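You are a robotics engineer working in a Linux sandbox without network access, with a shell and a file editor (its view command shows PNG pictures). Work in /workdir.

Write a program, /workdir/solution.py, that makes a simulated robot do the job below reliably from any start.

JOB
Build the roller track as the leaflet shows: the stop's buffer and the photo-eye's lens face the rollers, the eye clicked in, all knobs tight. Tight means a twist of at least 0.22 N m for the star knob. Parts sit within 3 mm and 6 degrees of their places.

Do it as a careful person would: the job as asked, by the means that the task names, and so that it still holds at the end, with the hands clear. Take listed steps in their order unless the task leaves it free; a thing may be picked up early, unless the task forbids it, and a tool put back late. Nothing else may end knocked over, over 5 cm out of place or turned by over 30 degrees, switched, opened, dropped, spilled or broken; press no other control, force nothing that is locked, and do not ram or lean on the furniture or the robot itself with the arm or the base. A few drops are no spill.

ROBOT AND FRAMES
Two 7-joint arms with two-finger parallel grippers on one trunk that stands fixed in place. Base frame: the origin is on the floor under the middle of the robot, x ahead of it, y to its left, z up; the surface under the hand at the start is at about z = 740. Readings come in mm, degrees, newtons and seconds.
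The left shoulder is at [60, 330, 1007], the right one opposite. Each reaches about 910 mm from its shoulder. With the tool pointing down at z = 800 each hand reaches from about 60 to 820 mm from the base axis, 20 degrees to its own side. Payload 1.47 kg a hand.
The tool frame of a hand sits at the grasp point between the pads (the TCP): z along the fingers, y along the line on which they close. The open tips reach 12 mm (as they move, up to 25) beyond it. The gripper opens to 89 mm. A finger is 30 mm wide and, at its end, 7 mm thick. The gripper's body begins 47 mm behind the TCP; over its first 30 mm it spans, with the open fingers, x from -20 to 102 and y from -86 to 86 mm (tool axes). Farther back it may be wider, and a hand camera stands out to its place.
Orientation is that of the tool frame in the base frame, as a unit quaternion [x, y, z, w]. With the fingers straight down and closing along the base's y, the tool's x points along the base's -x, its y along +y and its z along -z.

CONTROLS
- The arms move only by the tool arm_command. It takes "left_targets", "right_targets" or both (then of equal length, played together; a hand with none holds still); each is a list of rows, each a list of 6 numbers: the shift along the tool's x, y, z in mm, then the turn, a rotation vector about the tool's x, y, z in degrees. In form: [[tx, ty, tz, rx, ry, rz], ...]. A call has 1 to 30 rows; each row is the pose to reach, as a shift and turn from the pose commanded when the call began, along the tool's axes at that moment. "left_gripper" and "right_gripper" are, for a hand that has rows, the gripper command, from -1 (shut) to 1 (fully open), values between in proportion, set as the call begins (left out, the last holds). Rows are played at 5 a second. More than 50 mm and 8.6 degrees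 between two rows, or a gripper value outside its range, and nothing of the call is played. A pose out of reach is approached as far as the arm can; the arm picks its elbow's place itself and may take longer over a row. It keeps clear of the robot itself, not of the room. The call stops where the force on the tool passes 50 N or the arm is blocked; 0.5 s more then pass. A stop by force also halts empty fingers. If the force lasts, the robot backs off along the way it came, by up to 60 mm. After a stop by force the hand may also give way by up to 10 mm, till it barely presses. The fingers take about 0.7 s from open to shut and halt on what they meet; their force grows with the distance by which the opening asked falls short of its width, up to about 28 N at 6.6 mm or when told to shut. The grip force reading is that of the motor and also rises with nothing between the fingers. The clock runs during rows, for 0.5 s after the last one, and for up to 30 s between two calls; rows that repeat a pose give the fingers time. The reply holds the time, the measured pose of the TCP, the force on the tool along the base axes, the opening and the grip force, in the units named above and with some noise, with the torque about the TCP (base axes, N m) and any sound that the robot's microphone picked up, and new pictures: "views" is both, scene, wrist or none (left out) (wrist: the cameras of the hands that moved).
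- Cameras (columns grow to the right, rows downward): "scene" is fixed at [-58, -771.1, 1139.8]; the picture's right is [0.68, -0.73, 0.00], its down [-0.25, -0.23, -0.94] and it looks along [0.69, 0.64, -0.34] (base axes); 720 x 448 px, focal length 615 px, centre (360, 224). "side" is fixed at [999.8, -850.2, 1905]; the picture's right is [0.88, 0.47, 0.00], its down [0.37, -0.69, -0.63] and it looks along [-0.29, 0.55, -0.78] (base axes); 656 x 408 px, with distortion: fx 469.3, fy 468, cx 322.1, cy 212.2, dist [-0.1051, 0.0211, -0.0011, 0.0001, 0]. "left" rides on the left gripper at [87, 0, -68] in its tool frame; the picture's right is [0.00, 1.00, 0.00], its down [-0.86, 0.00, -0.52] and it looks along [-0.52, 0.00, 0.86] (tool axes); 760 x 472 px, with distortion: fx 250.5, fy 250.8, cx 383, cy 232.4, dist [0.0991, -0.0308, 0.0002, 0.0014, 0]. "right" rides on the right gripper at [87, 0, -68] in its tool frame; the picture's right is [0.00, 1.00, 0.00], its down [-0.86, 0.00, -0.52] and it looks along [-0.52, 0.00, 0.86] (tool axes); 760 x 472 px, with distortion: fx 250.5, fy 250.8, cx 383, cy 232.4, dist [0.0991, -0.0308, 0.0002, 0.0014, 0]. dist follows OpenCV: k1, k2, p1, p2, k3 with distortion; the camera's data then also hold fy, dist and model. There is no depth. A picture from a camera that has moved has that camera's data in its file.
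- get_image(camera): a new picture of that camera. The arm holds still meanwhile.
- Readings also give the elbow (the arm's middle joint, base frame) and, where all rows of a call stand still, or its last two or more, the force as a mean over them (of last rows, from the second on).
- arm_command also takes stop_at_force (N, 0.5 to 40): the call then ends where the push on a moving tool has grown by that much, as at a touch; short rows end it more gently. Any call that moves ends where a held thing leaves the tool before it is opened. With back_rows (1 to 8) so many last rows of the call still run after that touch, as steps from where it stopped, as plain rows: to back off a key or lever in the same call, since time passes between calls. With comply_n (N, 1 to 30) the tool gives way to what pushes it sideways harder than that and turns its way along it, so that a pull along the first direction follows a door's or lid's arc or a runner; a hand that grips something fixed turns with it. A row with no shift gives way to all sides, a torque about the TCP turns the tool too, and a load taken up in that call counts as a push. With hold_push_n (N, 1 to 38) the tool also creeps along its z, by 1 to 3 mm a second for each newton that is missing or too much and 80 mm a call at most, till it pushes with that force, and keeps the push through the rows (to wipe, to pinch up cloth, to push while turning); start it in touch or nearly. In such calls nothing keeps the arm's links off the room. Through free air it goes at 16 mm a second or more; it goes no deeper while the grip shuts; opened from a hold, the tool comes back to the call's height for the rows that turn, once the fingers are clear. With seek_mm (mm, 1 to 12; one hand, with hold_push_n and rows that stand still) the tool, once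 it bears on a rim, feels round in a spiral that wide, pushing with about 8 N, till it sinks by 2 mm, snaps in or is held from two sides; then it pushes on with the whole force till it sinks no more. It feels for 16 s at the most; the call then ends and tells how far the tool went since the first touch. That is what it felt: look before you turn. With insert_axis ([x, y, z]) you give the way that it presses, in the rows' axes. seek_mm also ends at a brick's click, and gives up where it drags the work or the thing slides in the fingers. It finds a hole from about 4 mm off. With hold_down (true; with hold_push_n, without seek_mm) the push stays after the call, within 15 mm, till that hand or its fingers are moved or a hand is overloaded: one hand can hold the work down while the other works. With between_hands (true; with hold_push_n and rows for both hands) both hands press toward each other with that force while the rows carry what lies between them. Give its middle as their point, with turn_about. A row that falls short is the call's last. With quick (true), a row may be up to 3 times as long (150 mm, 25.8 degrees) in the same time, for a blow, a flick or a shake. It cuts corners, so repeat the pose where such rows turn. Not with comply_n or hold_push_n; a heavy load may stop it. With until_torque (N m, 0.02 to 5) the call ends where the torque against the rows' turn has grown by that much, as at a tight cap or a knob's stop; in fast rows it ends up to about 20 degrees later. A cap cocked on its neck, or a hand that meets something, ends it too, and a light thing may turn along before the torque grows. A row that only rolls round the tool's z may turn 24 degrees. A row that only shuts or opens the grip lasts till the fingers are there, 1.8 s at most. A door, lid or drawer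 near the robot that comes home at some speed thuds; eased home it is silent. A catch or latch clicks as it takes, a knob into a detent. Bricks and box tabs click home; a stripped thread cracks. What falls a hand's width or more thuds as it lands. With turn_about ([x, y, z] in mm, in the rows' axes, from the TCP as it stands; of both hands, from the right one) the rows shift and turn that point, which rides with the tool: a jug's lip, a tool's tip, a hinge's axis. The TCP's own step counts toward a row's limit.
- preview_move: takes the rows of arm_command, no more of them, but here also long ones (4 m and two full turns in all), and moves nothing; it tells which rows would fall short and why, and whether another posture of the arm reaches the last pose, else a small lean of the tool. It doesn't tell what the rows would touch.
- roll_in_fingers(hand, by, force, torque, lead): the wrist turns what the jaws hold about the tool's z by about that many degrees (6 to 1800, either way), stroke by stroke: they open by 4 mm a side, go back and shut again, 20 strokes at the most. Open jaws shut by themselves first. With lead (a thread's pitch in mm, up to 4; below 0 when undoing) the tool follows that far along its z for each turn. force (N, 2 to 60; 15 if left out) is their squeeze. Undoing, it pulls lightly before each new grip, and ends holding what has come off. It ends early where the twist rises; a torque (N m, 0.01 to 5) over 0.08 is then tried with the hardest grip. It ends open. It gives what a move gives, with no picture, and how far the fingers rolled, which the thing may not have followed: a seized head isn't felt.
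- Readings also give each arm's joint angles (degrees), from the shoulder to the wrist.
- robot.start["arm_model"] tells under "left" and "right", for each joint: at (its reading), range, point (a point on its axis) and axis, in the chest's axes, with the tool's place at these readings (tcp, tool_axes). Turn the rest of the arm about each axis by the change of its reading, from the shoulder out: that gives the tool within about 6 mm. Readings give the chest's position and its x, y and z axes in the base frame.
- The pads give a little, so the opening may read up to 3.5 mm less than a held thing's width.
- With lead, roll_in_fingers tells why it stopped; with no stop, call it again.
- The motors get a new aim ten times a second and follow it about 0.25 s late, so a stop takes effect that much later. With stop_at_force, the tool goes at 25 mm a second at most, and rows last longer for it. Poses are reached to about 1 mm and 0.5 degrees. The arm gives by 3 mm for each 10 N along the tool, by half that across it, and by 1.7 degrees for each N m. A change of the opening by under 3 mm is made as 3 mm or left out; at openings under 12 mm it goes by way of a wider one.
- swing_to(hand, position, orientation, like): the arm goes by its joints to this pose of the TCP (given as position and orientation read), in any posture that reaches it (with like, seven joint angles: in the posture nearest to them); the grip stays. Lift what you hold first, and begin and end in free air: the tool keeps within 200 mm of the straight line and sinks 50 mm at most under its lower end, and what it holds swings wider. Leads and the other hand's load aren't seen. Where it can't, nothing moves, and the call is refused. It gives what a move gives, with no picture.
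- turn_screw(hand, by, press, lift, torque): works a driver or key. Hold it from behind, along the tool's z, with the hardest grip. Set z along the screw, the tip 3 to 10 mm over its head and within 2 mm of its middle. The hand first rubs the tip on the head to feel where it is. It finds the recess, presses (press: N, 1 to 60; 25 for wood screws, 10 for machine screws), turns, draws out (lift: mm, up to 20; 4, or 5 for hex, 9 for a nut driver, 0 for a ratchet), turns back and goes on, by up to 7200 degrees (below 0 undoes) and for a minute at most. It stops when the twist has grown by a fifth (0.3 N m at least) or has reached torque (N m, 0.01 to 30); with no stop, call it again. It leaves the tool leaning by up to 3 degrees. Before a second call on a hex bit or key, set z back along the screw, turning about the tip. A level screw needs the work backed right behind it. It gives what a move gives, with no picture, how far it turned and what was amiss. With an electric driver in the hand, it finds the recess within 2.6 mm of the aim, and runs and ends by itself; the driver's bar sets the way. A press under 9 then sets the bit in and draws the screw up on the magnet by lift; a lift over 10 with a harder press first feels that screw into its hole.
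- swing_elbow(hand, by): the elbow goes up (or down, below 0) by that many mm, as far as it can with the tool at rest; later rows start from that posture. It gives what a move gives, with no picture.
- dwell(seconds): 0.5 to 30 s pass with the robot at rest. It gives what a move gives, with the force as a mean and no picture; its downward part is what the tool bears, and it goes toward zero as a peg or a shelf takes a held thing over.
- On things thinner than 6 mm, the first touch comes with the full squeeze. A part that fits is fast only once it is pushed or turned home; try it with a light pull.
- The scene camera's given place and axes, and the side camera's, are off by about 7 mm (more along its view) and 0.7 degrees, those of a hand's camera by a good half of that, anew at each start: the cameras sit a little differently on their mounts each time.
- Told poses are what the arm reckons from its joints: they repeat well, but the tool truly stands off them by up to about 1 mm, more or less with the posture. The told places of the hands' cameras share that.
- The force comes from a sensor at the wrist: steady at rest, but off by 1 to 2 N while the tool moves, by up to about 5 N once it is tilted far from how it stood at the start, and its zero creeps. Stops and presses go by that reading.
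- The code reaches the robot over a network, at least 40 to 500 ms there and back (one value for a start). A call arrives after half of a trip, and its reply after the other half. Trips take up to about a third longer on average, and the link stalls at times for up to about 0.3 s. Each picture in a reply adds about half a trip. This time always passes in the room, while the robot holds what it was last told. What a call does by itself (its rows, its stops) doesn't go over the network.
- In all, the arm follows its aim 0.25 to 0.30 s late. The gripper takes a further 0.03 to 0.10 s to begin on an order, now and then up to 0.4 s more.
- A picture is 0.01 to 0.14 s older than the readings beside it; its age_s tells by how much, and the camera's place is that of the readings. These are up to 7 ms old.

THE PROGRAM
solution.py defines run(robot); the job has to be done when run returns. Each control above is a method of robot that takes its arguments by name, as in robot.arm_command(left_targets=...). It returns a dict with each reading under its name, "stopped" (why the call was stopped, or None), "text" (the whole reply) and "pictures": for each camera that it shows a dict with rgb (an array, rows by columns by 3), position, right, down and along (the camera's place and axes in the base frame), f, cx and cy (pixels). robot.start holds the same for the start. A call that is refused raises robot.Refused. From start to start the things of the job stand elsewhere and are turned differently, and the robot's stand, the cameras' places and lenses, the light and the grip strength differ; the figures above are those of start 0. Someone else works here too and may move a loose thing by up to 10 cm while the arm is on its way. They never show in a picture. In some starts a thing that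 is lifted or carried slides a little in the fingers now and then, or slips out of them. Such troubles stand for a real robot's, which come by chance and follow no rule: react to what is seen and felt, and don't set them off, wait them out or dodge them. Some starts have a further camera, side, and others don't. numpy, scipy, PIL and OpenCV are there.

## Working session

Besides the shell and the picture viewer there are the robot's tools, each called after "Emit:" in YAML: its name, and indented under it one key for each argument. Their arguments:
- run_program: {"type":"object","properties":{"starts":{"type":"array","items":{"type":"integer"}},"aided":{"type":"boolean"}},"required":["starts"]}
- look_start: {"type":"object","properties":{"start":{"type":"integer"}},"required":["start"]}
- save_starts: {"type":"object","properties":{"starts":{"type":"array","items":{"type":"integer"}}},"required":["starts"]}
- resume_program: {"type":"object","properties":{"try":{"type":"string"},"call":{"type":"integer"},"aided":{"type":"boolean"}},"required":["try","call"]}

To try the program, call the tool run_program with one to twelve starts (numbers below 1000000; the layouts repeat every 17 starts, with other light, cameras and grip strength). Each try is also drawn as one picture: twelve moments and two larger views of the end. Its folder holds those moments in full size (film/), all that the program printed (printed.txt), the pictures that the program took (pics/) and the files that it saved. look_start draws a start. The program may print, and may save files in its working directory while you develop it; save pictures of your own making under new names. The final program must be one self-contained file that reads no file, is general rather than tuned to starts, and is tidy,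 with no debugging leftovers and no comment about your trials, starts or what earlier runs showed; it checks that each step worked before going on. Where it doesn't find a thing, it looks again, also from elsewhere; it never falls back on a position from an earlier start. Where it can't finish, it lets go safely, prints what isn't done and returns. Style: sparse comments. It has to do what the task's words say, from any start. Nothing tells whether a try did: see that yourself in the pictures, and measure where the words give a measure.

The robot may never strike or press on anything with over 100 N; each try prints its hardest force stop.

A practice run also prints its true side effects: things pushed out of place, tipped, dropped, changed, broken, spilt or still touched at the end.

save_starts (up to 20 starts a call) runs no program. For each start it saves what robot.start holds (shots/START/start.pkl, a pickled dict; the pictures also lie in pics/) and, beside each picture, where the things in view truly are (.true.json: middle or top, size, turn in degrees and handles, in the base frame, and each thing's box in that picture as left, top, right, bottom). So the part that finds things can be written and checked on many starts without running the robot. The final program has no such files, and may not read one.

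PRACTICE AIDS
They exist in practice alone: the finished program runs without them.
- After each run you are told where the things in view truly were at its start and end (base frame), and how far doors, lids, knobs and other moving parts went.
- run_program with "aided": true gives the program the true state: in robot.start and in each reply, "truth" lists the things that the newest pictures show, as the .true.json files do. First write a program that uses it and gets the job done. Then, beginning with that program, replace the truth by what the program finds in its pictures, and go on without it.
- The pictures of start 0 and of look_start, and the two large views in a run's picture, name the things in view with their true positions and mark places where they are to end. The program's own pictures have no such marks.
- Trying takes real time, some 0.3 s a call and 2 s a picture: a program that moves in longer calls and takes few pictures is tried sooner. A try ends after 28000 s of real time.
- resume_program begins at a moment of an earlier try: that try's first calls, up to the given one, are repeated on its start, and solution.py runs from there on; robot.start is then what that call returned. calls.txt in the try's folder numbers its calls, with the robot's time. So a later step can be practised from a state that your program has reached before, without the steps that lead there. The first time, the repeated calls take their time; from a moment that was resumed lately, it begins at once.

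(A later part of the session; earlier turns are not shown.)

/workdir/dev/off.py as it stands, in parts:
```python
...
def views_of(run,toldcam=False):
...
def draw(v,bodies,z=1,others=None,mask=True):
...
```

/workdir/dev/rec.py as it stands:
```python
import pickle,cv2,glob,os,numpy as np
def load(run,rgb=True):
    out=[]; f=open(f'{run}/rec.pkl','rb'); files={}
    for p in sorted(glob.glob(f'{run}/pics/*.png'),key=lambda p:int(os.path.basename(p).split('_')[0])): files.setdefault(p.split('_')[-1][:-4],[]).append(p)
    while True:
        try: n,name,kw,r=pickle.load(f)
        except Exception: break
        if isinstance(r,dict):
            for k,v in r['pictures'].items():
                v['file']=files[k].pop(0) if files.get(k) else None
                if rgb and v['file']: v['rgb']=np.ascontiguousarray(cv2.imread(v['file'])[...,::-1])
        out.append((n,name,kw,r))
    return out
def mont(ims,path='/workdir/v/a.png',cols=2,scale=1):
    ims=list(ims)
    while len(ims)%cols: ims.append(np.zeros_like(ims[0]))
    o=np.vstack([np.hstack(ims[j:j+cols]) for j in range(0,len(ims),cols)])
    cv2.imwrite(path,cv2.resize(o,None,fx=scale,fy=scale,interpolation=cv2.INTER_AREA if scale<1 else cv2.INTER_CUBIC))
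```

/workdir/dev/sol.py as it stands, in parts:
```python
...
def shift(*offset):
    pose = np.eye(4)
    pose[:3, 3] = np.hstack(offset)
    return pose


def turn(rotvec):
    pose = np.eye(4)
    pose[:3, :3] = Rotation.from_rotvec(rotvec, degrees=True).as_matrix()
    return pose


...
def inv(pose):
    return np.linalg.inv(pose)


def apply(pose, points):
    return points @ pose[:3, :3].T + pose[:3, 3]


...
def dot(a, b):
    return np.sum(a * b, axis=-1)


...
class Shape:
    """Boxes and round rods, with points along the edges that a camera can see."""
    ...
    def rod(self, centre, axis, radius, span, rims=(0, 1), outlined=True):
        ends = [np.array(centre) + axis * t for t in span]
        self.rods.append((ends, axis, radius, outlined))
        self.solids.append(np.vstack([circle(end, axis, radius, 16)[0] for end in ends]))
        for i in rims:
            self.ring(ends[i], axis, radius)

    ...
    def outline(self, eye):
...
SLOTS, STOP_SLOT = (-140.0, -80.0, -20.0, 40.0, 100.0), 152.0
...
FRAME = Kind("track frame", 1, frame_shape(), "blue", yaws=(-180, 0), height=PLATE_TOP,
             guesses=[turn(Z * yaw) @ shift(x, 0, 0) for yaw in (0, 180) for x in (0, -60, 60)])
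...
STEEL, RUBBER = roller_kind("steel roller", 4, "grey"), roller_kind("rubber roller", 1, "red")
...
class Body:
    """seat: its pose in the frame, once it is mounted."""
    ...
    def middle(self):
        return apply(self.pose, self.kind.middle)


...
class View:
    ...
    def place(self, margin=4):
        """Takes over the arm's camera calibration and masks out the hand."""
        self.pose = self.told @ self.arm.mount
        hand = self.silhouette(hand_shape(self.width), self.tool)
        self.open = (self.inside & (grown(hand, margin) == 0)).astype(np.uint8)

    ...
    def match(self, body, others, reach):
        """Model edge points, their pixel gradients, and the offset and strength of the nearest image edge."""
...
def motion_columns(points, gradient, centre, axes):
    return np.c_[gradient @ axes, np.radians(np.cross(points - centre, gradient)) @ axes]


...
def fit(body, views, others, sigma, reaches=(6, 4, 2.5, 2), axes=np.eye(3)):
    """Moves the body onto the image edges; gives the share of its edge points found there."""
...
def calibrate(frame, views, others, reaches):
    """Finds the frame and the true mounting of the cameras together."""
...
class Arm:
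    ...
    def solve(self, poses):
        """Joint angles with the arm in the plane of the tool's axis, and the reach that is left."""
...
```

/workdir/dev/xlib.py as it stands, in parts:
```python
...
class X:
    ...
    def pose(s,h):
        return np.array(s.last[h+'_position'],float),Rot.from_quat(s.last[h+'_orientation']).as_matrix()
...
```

View /workdir/v/a.png

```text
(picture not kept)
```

```bash
cd /workdir && cut -d']' -f2- runs/009_start0/log.txt | cut -c1-70
```

```text
 arrive [ 0.2  0.  -0.2] [ 0.17 -0.02 -0.05] [0. 0. 0.]
 still [ 0.3  0.2 -0.1] [ 0.05 -0.04 -0.07] [0. 0. 0.]
 still [ 0.2  0.2 -0.1] [ 0.05 -0.04 -0.07] [0. 0. 0.]
 still [ 0.2  0.2 -0.1] [ 0.05 -0.04 -0.07] [0. 0. 0.]
 still [ 0.2  0.2 -0.1] [ 0.05 -0.04 -0.07] [0. 0. 0.]
 down3 [ 0.1  0.2 -0.1] [ 0.05 -0.04 -0.07] [0. 0. 0.]
 down3 [ 0.4 -0.1 -0.2] [ 0.07 -0.04 -0.18] [0. 0. 0.]
 down3 [-0.2  0.2 -0.2] [ 0.07 -0.04 -0.18] [0. 0. 0.]
 down3 [0.3 0.1 0.3] [ 0.07 -0.04 -0.18] [0. 0. 0.]
 down3 [0.1 0.3 0.4] [ 0.07 -0.04 -0.18] [0. 0. 0.]
 down3 [0.2 0.2 0.2] [ 0.05 -0.04 -0.07] [0. 0. 0.]
 down3 [ 0.  -0.1 -0.3] [ 0.05 -0.04 -0.07] [0. 0. 0.]
 down3 [ 0.  -0.1 -0.4] [ 0.07 -0.04 -0.18] [0. 0. 0.]
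 still5 [ 0.  -0.1 -0.2] [ 0.05 -0.04 -0.07] [0. 0. 0.]
 still5 [ 0.  -0.1 -0.3] [ 0.05 -0.04 -0.07] [0. 0. 0.]
 still5 [ 0.  -0.1 -0.3] [ 0.05 -0.04 -0.07] [0. 0. 0.]
 lower [-0.4 -0.1 -0.5] [ 0.07 -0.04 -0.18] [0. 0. 0.]
 lower [-0.1 -0.2 -0.2] [ 0.17 -0.02 -0.05] [0. 0. 0.]
 lower [0.  0.3 0. ] [ 0.17 -0.02 -0.05] [0. 0. 0.]
 lower [0.  0.2 0.1] [ 0.17 -0.02 -0.05] [0. 0. 0.]
 lower [0.1 0.3 0. ] [ 0.07 -0.04 -0.18] [0. 0. 0.]
 lower [0.2 0.1 0.3] [ 0.05 -0.04 -0.07] [0. 0. 0.]
 x0.3 [-0.1  0.2  0.2] [ 0.05 -0.04 -0.07] [0. 0. 0.]
 x0.3 [-0.4  0.2  0.2] [ 0.05 -0.04 -0.07] [0. 0. 0.]
 x0.3 [-0.7  0.2  0.2] [ 0.05 -0.04 -0.07] [0. 0. 0.]
 x0.3 [ 0.5 -0.1  0.3] [ 0.07 -0.04 -0.18] [0. 0. 0.]
 x-0.3 [0.8 0.  0.3] [ 0.05 -0.04 -0.07] [0. 0. 0.]
 x-0.3 [-0.6  0.   0. ] [ 0.05 -0.04 -0.07] [0. 0. 0.]
 x-0.3 [-0.3  0.   0. ] [ 0.05 -0.04 -0.07] [0. 0. 0.]
 x-0.3 [0. 0. 0.] [ 0.05 -0.04 -0.07] [0. 0. 0.]
 y0.3 [ 0.  -0.3  0. ] [ 0.05 -0.04 -0.07] [0. 0. 0.]
 y0.3 [ 0.  -0.6  0. ] [ 0.05 -0.04 -0.07] [0. 0. 0.]
 y0.3 [-0.5  0.1 -0.1] [ 0.05 -0.04 -0.07] [0. 0. 0.]
 y0.3 [-0.5 -0.3 -0.2] [ 0.05 -0.04 -0.07] [0. 0. 0.]
 y-0.3 [-0.5  0.  -0.2] [ 0.05 -0.04 -0.07] [0. 0. 0.]
 y-0.3 [-0.5  0.3 -0.2] [ 0.05 -0.04 -0.07] [0. 0. 0.]
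 y-0.3 [ 0.1 -0.2  0.3] [ 0.05 -0.04 -0.07] [0. 0. 0.]
 y-0.3 [0.1 0.1 0.3] [ 0.05 -0.04 -0.07] [0. 0. 0.]
 arrive [-0.4 -0.4 -0.4] [-0.16 -0.01  0.14] [0. 0. 0.]
 still [-0.4 -0.4 -0.4] [-0.07 -0.09  0.14] [0. 0. 0.]
 still [-0.4 -0.4 -0.4] [-0.07 -0.09  0.14] [0. 0. 0.]
 still [-0.4 -0.4 -0.4] [-0.07 -0.09  0.14] [0. 0. 0.]
 still [-0.4 -0.4 -0.4] [-0.07 -0.09  0.14] [0. 0. 0.]
 down3 [-0.1 -0.2  0.1] [-0.07 -0.09  0.14] [0. 0. 0.]
 down3 [-0.1 -0.3 -0.1] [-0.07 -0.09  0.14] [0. 0. 0.]
 down3 [ 0.1  0.3 -0.2] [-0.07 -0.09  0.14] [0. 0. 0.]
 down3 [ 0.2  0.1 -0.4] [-0.07 -0.09  0.14] [0. 0. 0.]
 down3 [ 0.   0.3 -0.1] [-0.07 -0.09  0.14] [0. 0. 0.]
 down3 [ 0.1  0.2 -0.1] [-0.07 -0.09  0.14] [0. 0. 0.]
 down3 [0.  0.3 0.1] [-0.07 -0.09  0.14] [0. 0. 0.]
 down3 [ 0.2  0.3 -0.3] [-0.07 -0.09  0.14] [0. 0. 0.]
 still5 [0.3 0.3 0. ] [-0.07 -0.09  0.14] [0. 0. 0.]
 still5 [0.3 0.3 0. ] [-0.07 -0.09  0.14] [0. 0. 0.]
 still5 [0.3 0.3 0. ] [-0.07 -0.09  0.14] [0. 0. 0.]
 lower [-0.2  0.  -0.1] [-0.07 -0.09  0.14] [0. 0. 0.]
 lower [-0.1 -0.3  0.3] [-0.07 -0.09  0.14] [0. 0. 0.]
 lower [ 0.  -0.2 -0.3] [-0.07 -0.09  0.14] [0. 0. 0.]
 lower [-0.2 -0.2 -0.5] [-0.07 -0.09  0.14] [0. 0. 0.]
 lower [ 0.1  0.1 -0.3] [-0.07 -0.09  0.14] [0. 0. 0.]
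 lower [-0.1  0.2 -0.2] [-0.07 -0.09  0.14] [0. 0. 0.]
 x0.3 [-0.3  0.2  0.2] [-0.07 -0.09  0.14] [0. 0. 0.]
 x0.3 [-0.7  0.2  0.1] [-0.07 -0.09  0.14] [0. 0. 0.]
 x0.3 [ 0.1 -0.7  0.2] [-0.07 -0.09  0.14] [0. 0. 0.]
 x0.3 [ 0.2 -0.2  0.1] [-0.07 -0.09  0.14] [0. 0. 0.]
 x-0.3 [ 0.6 -0.2  0.3] [-0.07 -0.09  0.14] [0. 0. 0.]
 x-0.3 [ 0.2 -0.7  0.1] [-0.07 -0.09  0.14] [0. 0. 0.]
 x-0.3 [-0.3  0.5  0.2] [-0.07 -0.09  0.14] [0. 0. 0.]
 x-0.3 [0.  0.5 0.1] [-0.07 -0.09  0.14] [0. 0. 0.]
 y0.3 [0.  0.1 0.2] [-0.07 -0.09  0.14] [0. 0. 0.]
 y0.3 [ 0.  -0.2  0.1] [-0.07 -0.09  0.14] [0. 0. 0.]
 y0.3 [ 0.1  0.7 -0.3] [-0.07 -0.09  0.14] [0. 0. 0.]
 y0.3 [ 0.2  0.4 -0.1] [-0.07 -0.09  0.14] [0. 0. 0.]
 y-0.3 [ 0.2  0.6 -0.2] [-0.07 -0.09  0.14] [0. 0. 0.]
 y-0.3 [ 0.3 -0.5  0.1] [-0.07 -0.09  0.14] [0. 0. 0.]
 y-0.3 [ 0.3 -0.2  0. ] [-0.07 -0.09  0.14] [0. 0. 0.]
 y-0.3 [0.3 0.1 0.1] [-0.07 -0.09  0.14] [0. 0. 0.]
 end cpu 0.60
```

```bash
cd /workdir/dev; cat dims.py | head -60
```

```text
from prep import *
from scipy.spatial import cKDTree
D=pickle.load(open('prep.pkl','rb')); KN={k.name:k for k in KS.values()}
W=[]
for run in sorted(glob.glob('/workdir/runs/006*')):
    arms,V,T=views_of(run)
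    for a,m in zip(arms.values(),D[run][0]): a.mount=m
    for v in V: v.place()
    W.append((V,[Body(KN[n],P) for n,P,s in D[run][1]]))
def opt(names,mk,p,sig,nv=6,z=None,reaches=(5,4,3,2.5,2,2)):
    items=[]
    for V,B in W:
        for b in B:
            if b.kind.name in names:
                c=apply(b.pose,b.kind.middle); vs=sorted([v for v in V if v.sees(c[None])[0]],key=lambda v:norm(v.pose[:3,3]-c))[:nv]
                if z is not None: b.pose[2,3]=z
                if vs: items.append((b,vs,B))
    keys=list(p)
    for reach in reaches:
        S=mk(**p); Sd=[mk(**{**p,k:p[k]+1e-4}) for k in keys]
        for n in names: KN[n].shape=S
        H=np.eye(len(keys))*1.; g=np.zeros(len(keys)); sc=[]
        for b,vs,B in items:
            fit(b,vs,B,sig,(reach,))
            Js=[];o=[];w=[]
            for v in vs:
                P,G,off,wt=v.match(b,B,reach)
                if not len(P): continue
                e=apply(inv(b.pose),v.pose[:3,3]); P0=S.outline(e)[0]; i=cKDTree(P0).query(apply(inv(b.pose),P))[1]
                J=[]
                for s in Sd:
                    P1=s.outline(e)[0]; J.append(dot((P1-P0)[i]@b.pose[:3,:3].T,G)*1e4 if P1.shape==P0.shape else 0*off)
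                Js.append(np.c_[motion_columns(P,G,apply(b.pose,b.kind.middle),np.eye(3)),np.array(J).T]); o.append(off); w.append(wt)
            J,o,w=map(np.concatenate,(Js,o,w)); sc.append(np.mean(w*np.exp(-.5*o**2))); w=w/(1+(o/(.25*reach))**2)
            A=J.T@(J*w[:,None]); r=J.T@(w*o); A[:6,:6]+=np.diag(1/np.array(sig)**2); K_=A[6:,:6]@np.linalg.inv(A[:6,:6])
            H+=A[6:,6:]-K_@A[:6,6:]; g+=r[6:]-K_@r[:6]
        for k,d in zip(keys,np.linalg.solve(H,g)*1.5): p[k]+=d
    print(names,{k:round(float(x),2) for k,x in p.items()},'score',np.min(sc).round(2),np.mean(sc).round(2),'z',np.sort([b.pose[2,3] for b,_,_ in items]).round(1)[::4])
def roller(R,L,r,l,a,e):
    s=Shape(); s.rod((0,0,0),Y,R,(-L,L)); s.rod((0,0,0),Y,r,(-l,l),(0,1),False); s.rod((0,0,0),Y,a,(-e,e)); return s
def stop(t,L,H,bt,bl,b0,b1,tt,tl,t0,t1):
    s=Shape(); s.box((-t,t),(-L,L),(0,H)); s.box((-bt,-t),(-bl,bl),(b0,b1))
    for k in(-1,1): s.box((-tt,tt),(k*L,k*tl),(t0,t1))
    return s
def knob(r,h0,h1,m,a,a2,m1):
    s=Shape(1.5); s.rod((0,0,0),Z,r,(0,h0),(0,)); s.rod((0,0,0),Z,m-a-.3,(h0,h1),(),False); an=np.arange(70)*2*np.pi/70
    for z,mm in((h0,m),(h1,m1)):
        ra=mm+a*np.cos(7*an)+a2*np.cos(14*an); rim=np.c_[ra*np.cos(an),ra*np.sin(an),0*an]; s.edges.append((rim+Z*z,unit(np.roll(rim,-1,0)-np.roll(rim,1,0))))
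    for q in an[::10]: s.rod(((m+a-4)*np.cos(q),(m+a-4)*np.sin(q),0),Z,3.9,(h0,h1),(),False)
    return s
def spacer(R,H,r):
    s=Shape(1.5); s.rod((0,0,0),Z,R,(-16,H)); s.ring((0,0,H),Z,r); return s
def eye(a,b,c):
    s=Shape(2.); s.box((-a,a),(-b,b),(0,c)); return s
def frame(vi,vo,H,z0,L,s0,s1,s2,s3,s4,s5,hw,sd,a0,a1,sv,st,ku,kv,kz,ka,kb,kf,ia,ib):
    shape=Shape(4.0); notches=[(x,hw,sd) for x in(s0,s1,s2,s3,s4)]+[(s5,hw+1,23.)]
    for side in(-1,1):
        ys,left=(side*vi,side*vo),-L; profile=[(left,z0),(left,H)]
        for x,half,depth in notches:
            shape.box((left,x-half),ys,(z0,H),False); shape.box((x-half-1,x+half+1),ys,(z0,H-depth),False)
```

```bash
cd /workdir/dev; cat > t.py <<'E'
from off import *
arms,V,_=views_of('/workdir/runs/008_start53')
f=Body(FRAME,shift(485.3,-56.1,740)@turn(Z*-87))
print(calibrate(f,V[:16],[],(14,10,7,4,2.5,2)),f.pose[:3,3])
for v in V: v.place()
ims=[]
for v in V[16:]:
    if v.n in(50,91,99,42):
        g=Body(FRAME,f.pose); B=[g]+[Body(STEEL,f.pose@shift(x,0,53.2)) for x in SLOTS[::-1][:{50:1,91:3,99:3,42:0}[v.n]]]
        print(fit(g,[v],B,[3,3,.4,.06,.06,1]),g.pose[:3,3])
        if v.n in(99,42):
            b=Body(RUBBER if v.n==99 else STEEL,shift(v.tool[:3,3])@turn(Z*-87)@shift(0,0,-17)); B.append(b); print(fit(b,[v],[],[5,5,5,5,1,1],(10,6,4,2,2)))
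        else:
            b=B[-1]; print(fit(b,[v],B,[.5,3,.01,.001,.001,.01],(6,4,2,2),f.pose[:3,:3]),(inv(f.pose)@b.pose)[:3,3])
        ims.append(draw(v,B,3,mask=False)[0:1400,850:1450])
mont(ims,cols=4,scale=.8)
E
python3 t.py
```

```text
0.8319753476510499 [485.45 -56.18 739.88]
0.7045175602589667 [485.28 -56.34 739.96]
0.7585605160882729
0.8428523318545365 [485.33 -56.34 740.09]
0.6386002232067407 [99.78  0.37 53.2 ]
0.7922323876017462 [485.13 -55.82 740.01]
0.602860180063735 [-19.62   0.22  53.2 ]
0.5633157097537258 [485.07 -56.19 739.92]
0.7054384681994504
```

View /workdir/v/a.png

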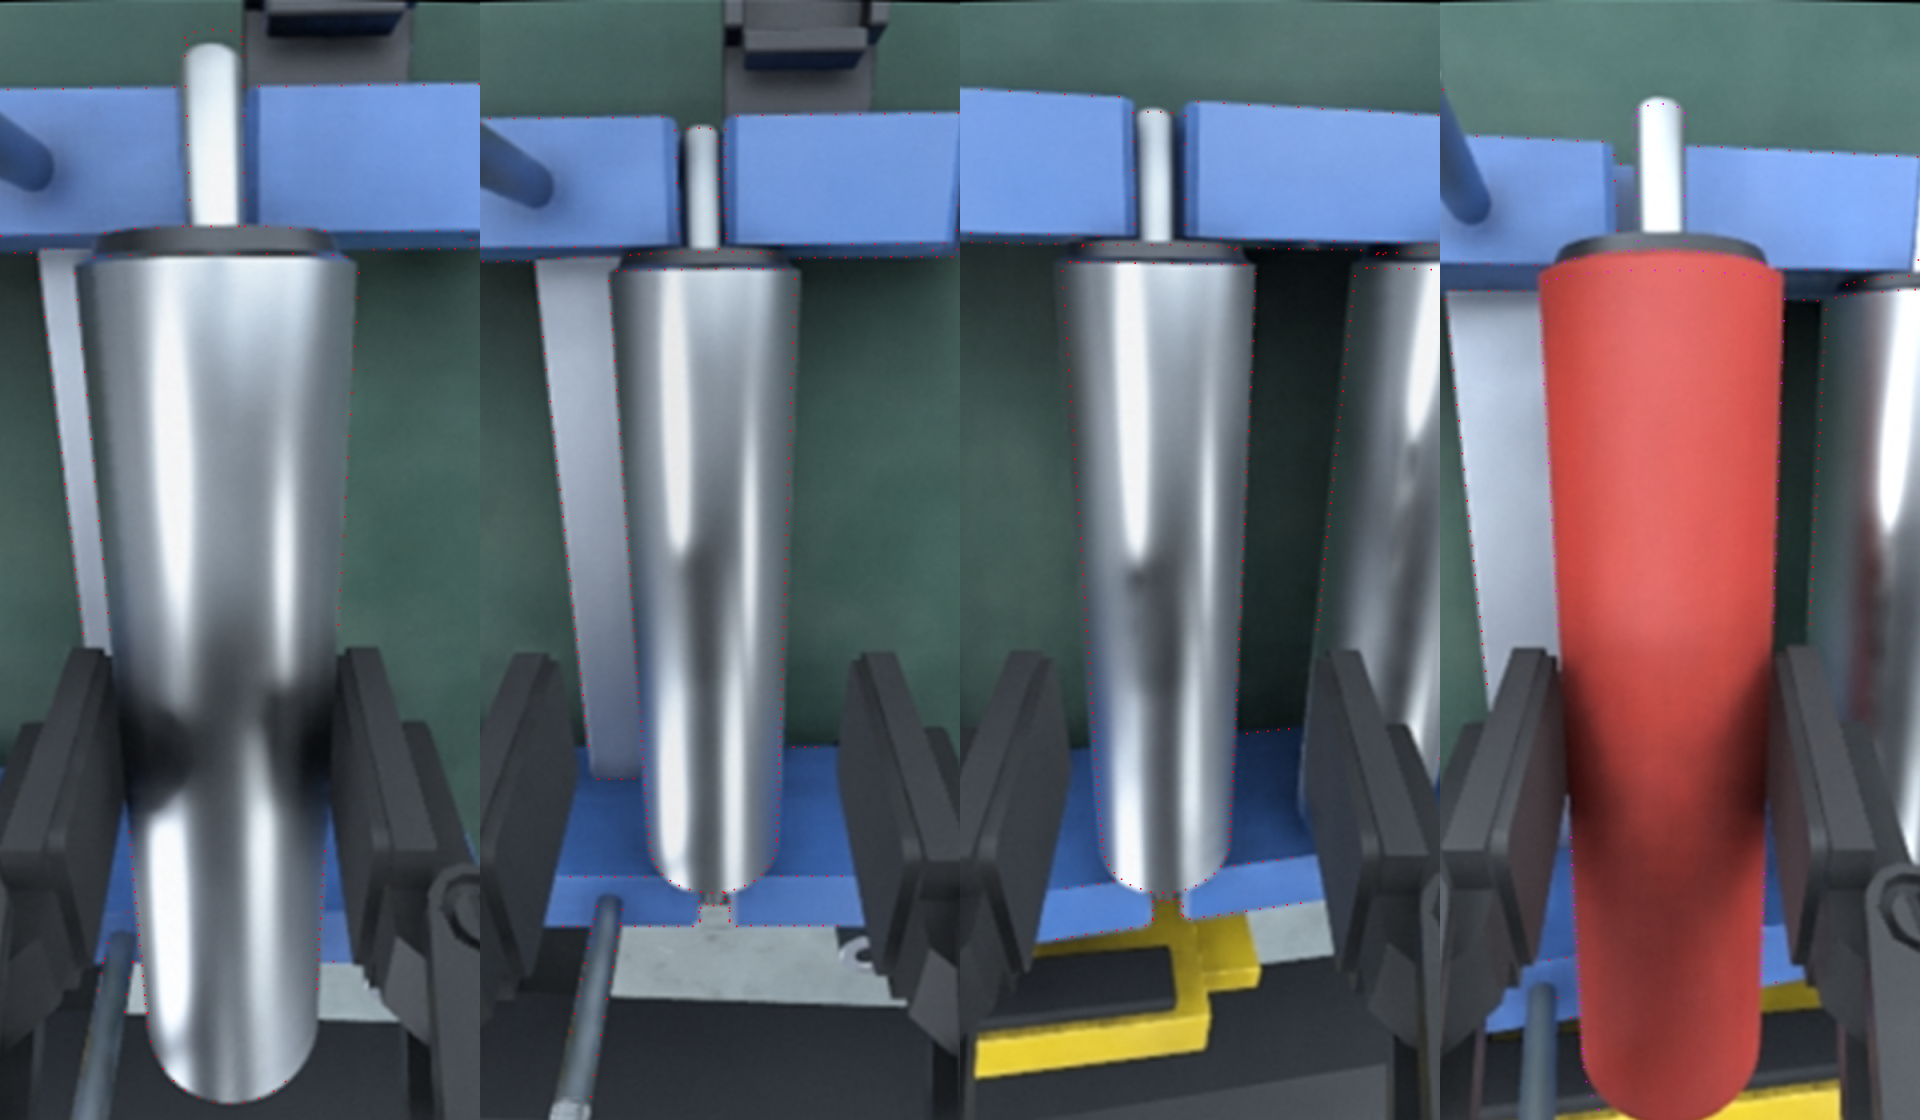

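```bash
cd /workdir/dev; cat > dfit.py <<'E'
from off import *
from scipy.spatial import cKDTree
def opt(items,mk,p,reaches=(4,3,2.5,2,2,2,2)):
    keys=list(p)
    for reach in reaches:
        S=mk(**p); Sd=[mk(**{**p,k:p[k]+1e-4}) for k in keys]
        for b,*_ in items: b.kind.shape=S
        H=np.eye(len(keys))*1.; g=np.zeros(len(keys)); sc=[]
        for b,vs,B,sig,ax in items:
            fit(b,vs,B,sig,(reach,),ax)
            Js=[];o=[];w=[]
            for v in vs:
                P,G,off,wt=v.match(b,B,reach)
                if not len(P): continue
                e=apply(inv(b.pose),v.pose[:3,3]); P0=S.outline(e)[0]; i=cKDTree(P0).query(apply(inv(b.pose),P))[1]
                J=[]
                for s in Sd:
                    P1=s.outline(e)[0]; J.append(dot((P1-P0)[i]@b.pose[:3,:3].T,G)*1e4 if P1.shape==P0.shape else 0*off)
                Js.append(np.c_[motion_columns(P,G,b.middle(),ax),np.array(J).T]); o.append(off); w.append(wt)
            J,o,w=map(np.concatenate,(Js,o,w)); sc.append(np.mean(w*np.exp(-.5*o**2))); w=w/(1+(o/(.25*reach))**2)
            A=J.T@(J*w[:,None]); r=J.T@(w*o); A[:6,:6]+=np.diag(1/np.array(sig)**2); K_=A[6:,:6]@np.linalg.inv(A[:6,:6])
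            H+=A[6:,6:]-K_@A[:6,6:]; g+=r[6:]-K_@r[:6]
        for k,d in zip(keys,np.linalg.solve(H,g)*1.3): p[k]+=d
    print({k:round(float(x),2) for k,x in p.items()},'score',np.min(sc).round(2),np.mean(sc).round(2))
E
cat > t.py <<'E'
from dfit import *
items=[];hand=[]
for run,fp,seated,held in (('008_start53',(485.3,-56.1,-87),{50:1,58:1,60:1,68:1,76:2,84:2,91:3,99:3,107:3},{42:STEEL,58:STEEL,60:STEEL,68:STEEL,84:STEEL,99:RUBBER,107:RUBBER}),):
    arms,V,_=views_of('/workdir/runs/'+run)
    f=Body(FRAME,shift(*fp[:2],740)@turn(Z*fp[2])); calibrate(f,V[:16],[],(14,10,7,4,2.5,2))
    for v in V: v.place()
    for v in V[16:]:
        if v.n not in seated and v.n not in held: continue
        g=Body(FRAME,f.pose); S=[Body(STEEL,f.pose@shift(x,0,53.2)) for x in SLOTS[::-1][:seated.get(v.n,0)]]; B=[g]+S
        if v.n in held:
            b=Body(held[v.n],shift(v.tool[:3,3])@turn(Z*-87)@shift(0,0,-17)); B.append(b); fit(b,[v],[],[5,5,5,5,1,1],(10,6,4,2,2),f.pose[:3,:3]); hand.append((b,[v],[],[.4,4,4,4,.1,.4],f.pose[:3,:3]))
        fit(g,[v],B,[3,3,.4,.06,.06,1])
        for b,x in zip(S,SLOTS[::-1]):
            b.pose=g.pose@shift(x,0,53.2); items.append((b,[v],B,[.5,2,.001,.001,.001,.3],g.pose[:3,:3]))
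def roller(R,L,L2,r,l,a,e):
    s=Shape(); s.rod((0,0,0),Y,R,(-L,L)); s.rod((0,0,0),Y,r,(-l,l),(0,1),False); s.rod((0,0,0),Y,a,(-e,e)); return s
p=dict(R=19.,L=75.,L2=0.,r=15.6,l=78.2,a=3.5,e=99.); opt(items,roller,p)
def roller2(L,r,l,a,e): return roller(19,L,0,r,l,a,e)
for k in (STEEL,RUBBER):
    p=dict(L=75.,r=15.6,l=78.2,a=3.5,e=99.); it=[h for h in hand if h[0].kind is k]; opt(it,roller2,p)
    for b,vs,*_ in it: print(vs[0].n,(b.pose-vs[0].tool)[:3,3],np.degrees(b.pose[2,1]))
E
python3 t.py
```

```text
{'R': 19.17, 'L': 75.12, 'L2': 0.0, 'r': 15.54, 'l': 78.54, 'a': 3.55, 'e': 98.81} score 0.59 0.86
{'L': 74.55, 'r': 14.31, 'l': 78.2, 'a': 3.26, 'e': 98.46} score 0.47 0.57
42 [  2.14  -0.31 -20.41] -1.9087415670845833
58 [  1.37  -2.29 -21.75] -8.420527515759176
60 [ -0.13  -2.25 -24.93] -8.750322096052917
68 [ -0.36  -2.16 -24.88] -8.766487621294774
84 [  1.26  -2.8  -29.03] -8.805893160274833
{'L': 73.67, 'r': 16.64, 'l': 77.39, 'a': 2.94, 'e': 98.37} score 0.52 0.68
99 [  2.12  -3.12 -20.14] 1.7917764835673
107 [  3.28  -4.32 -23.85] -0.31951493680480264
```

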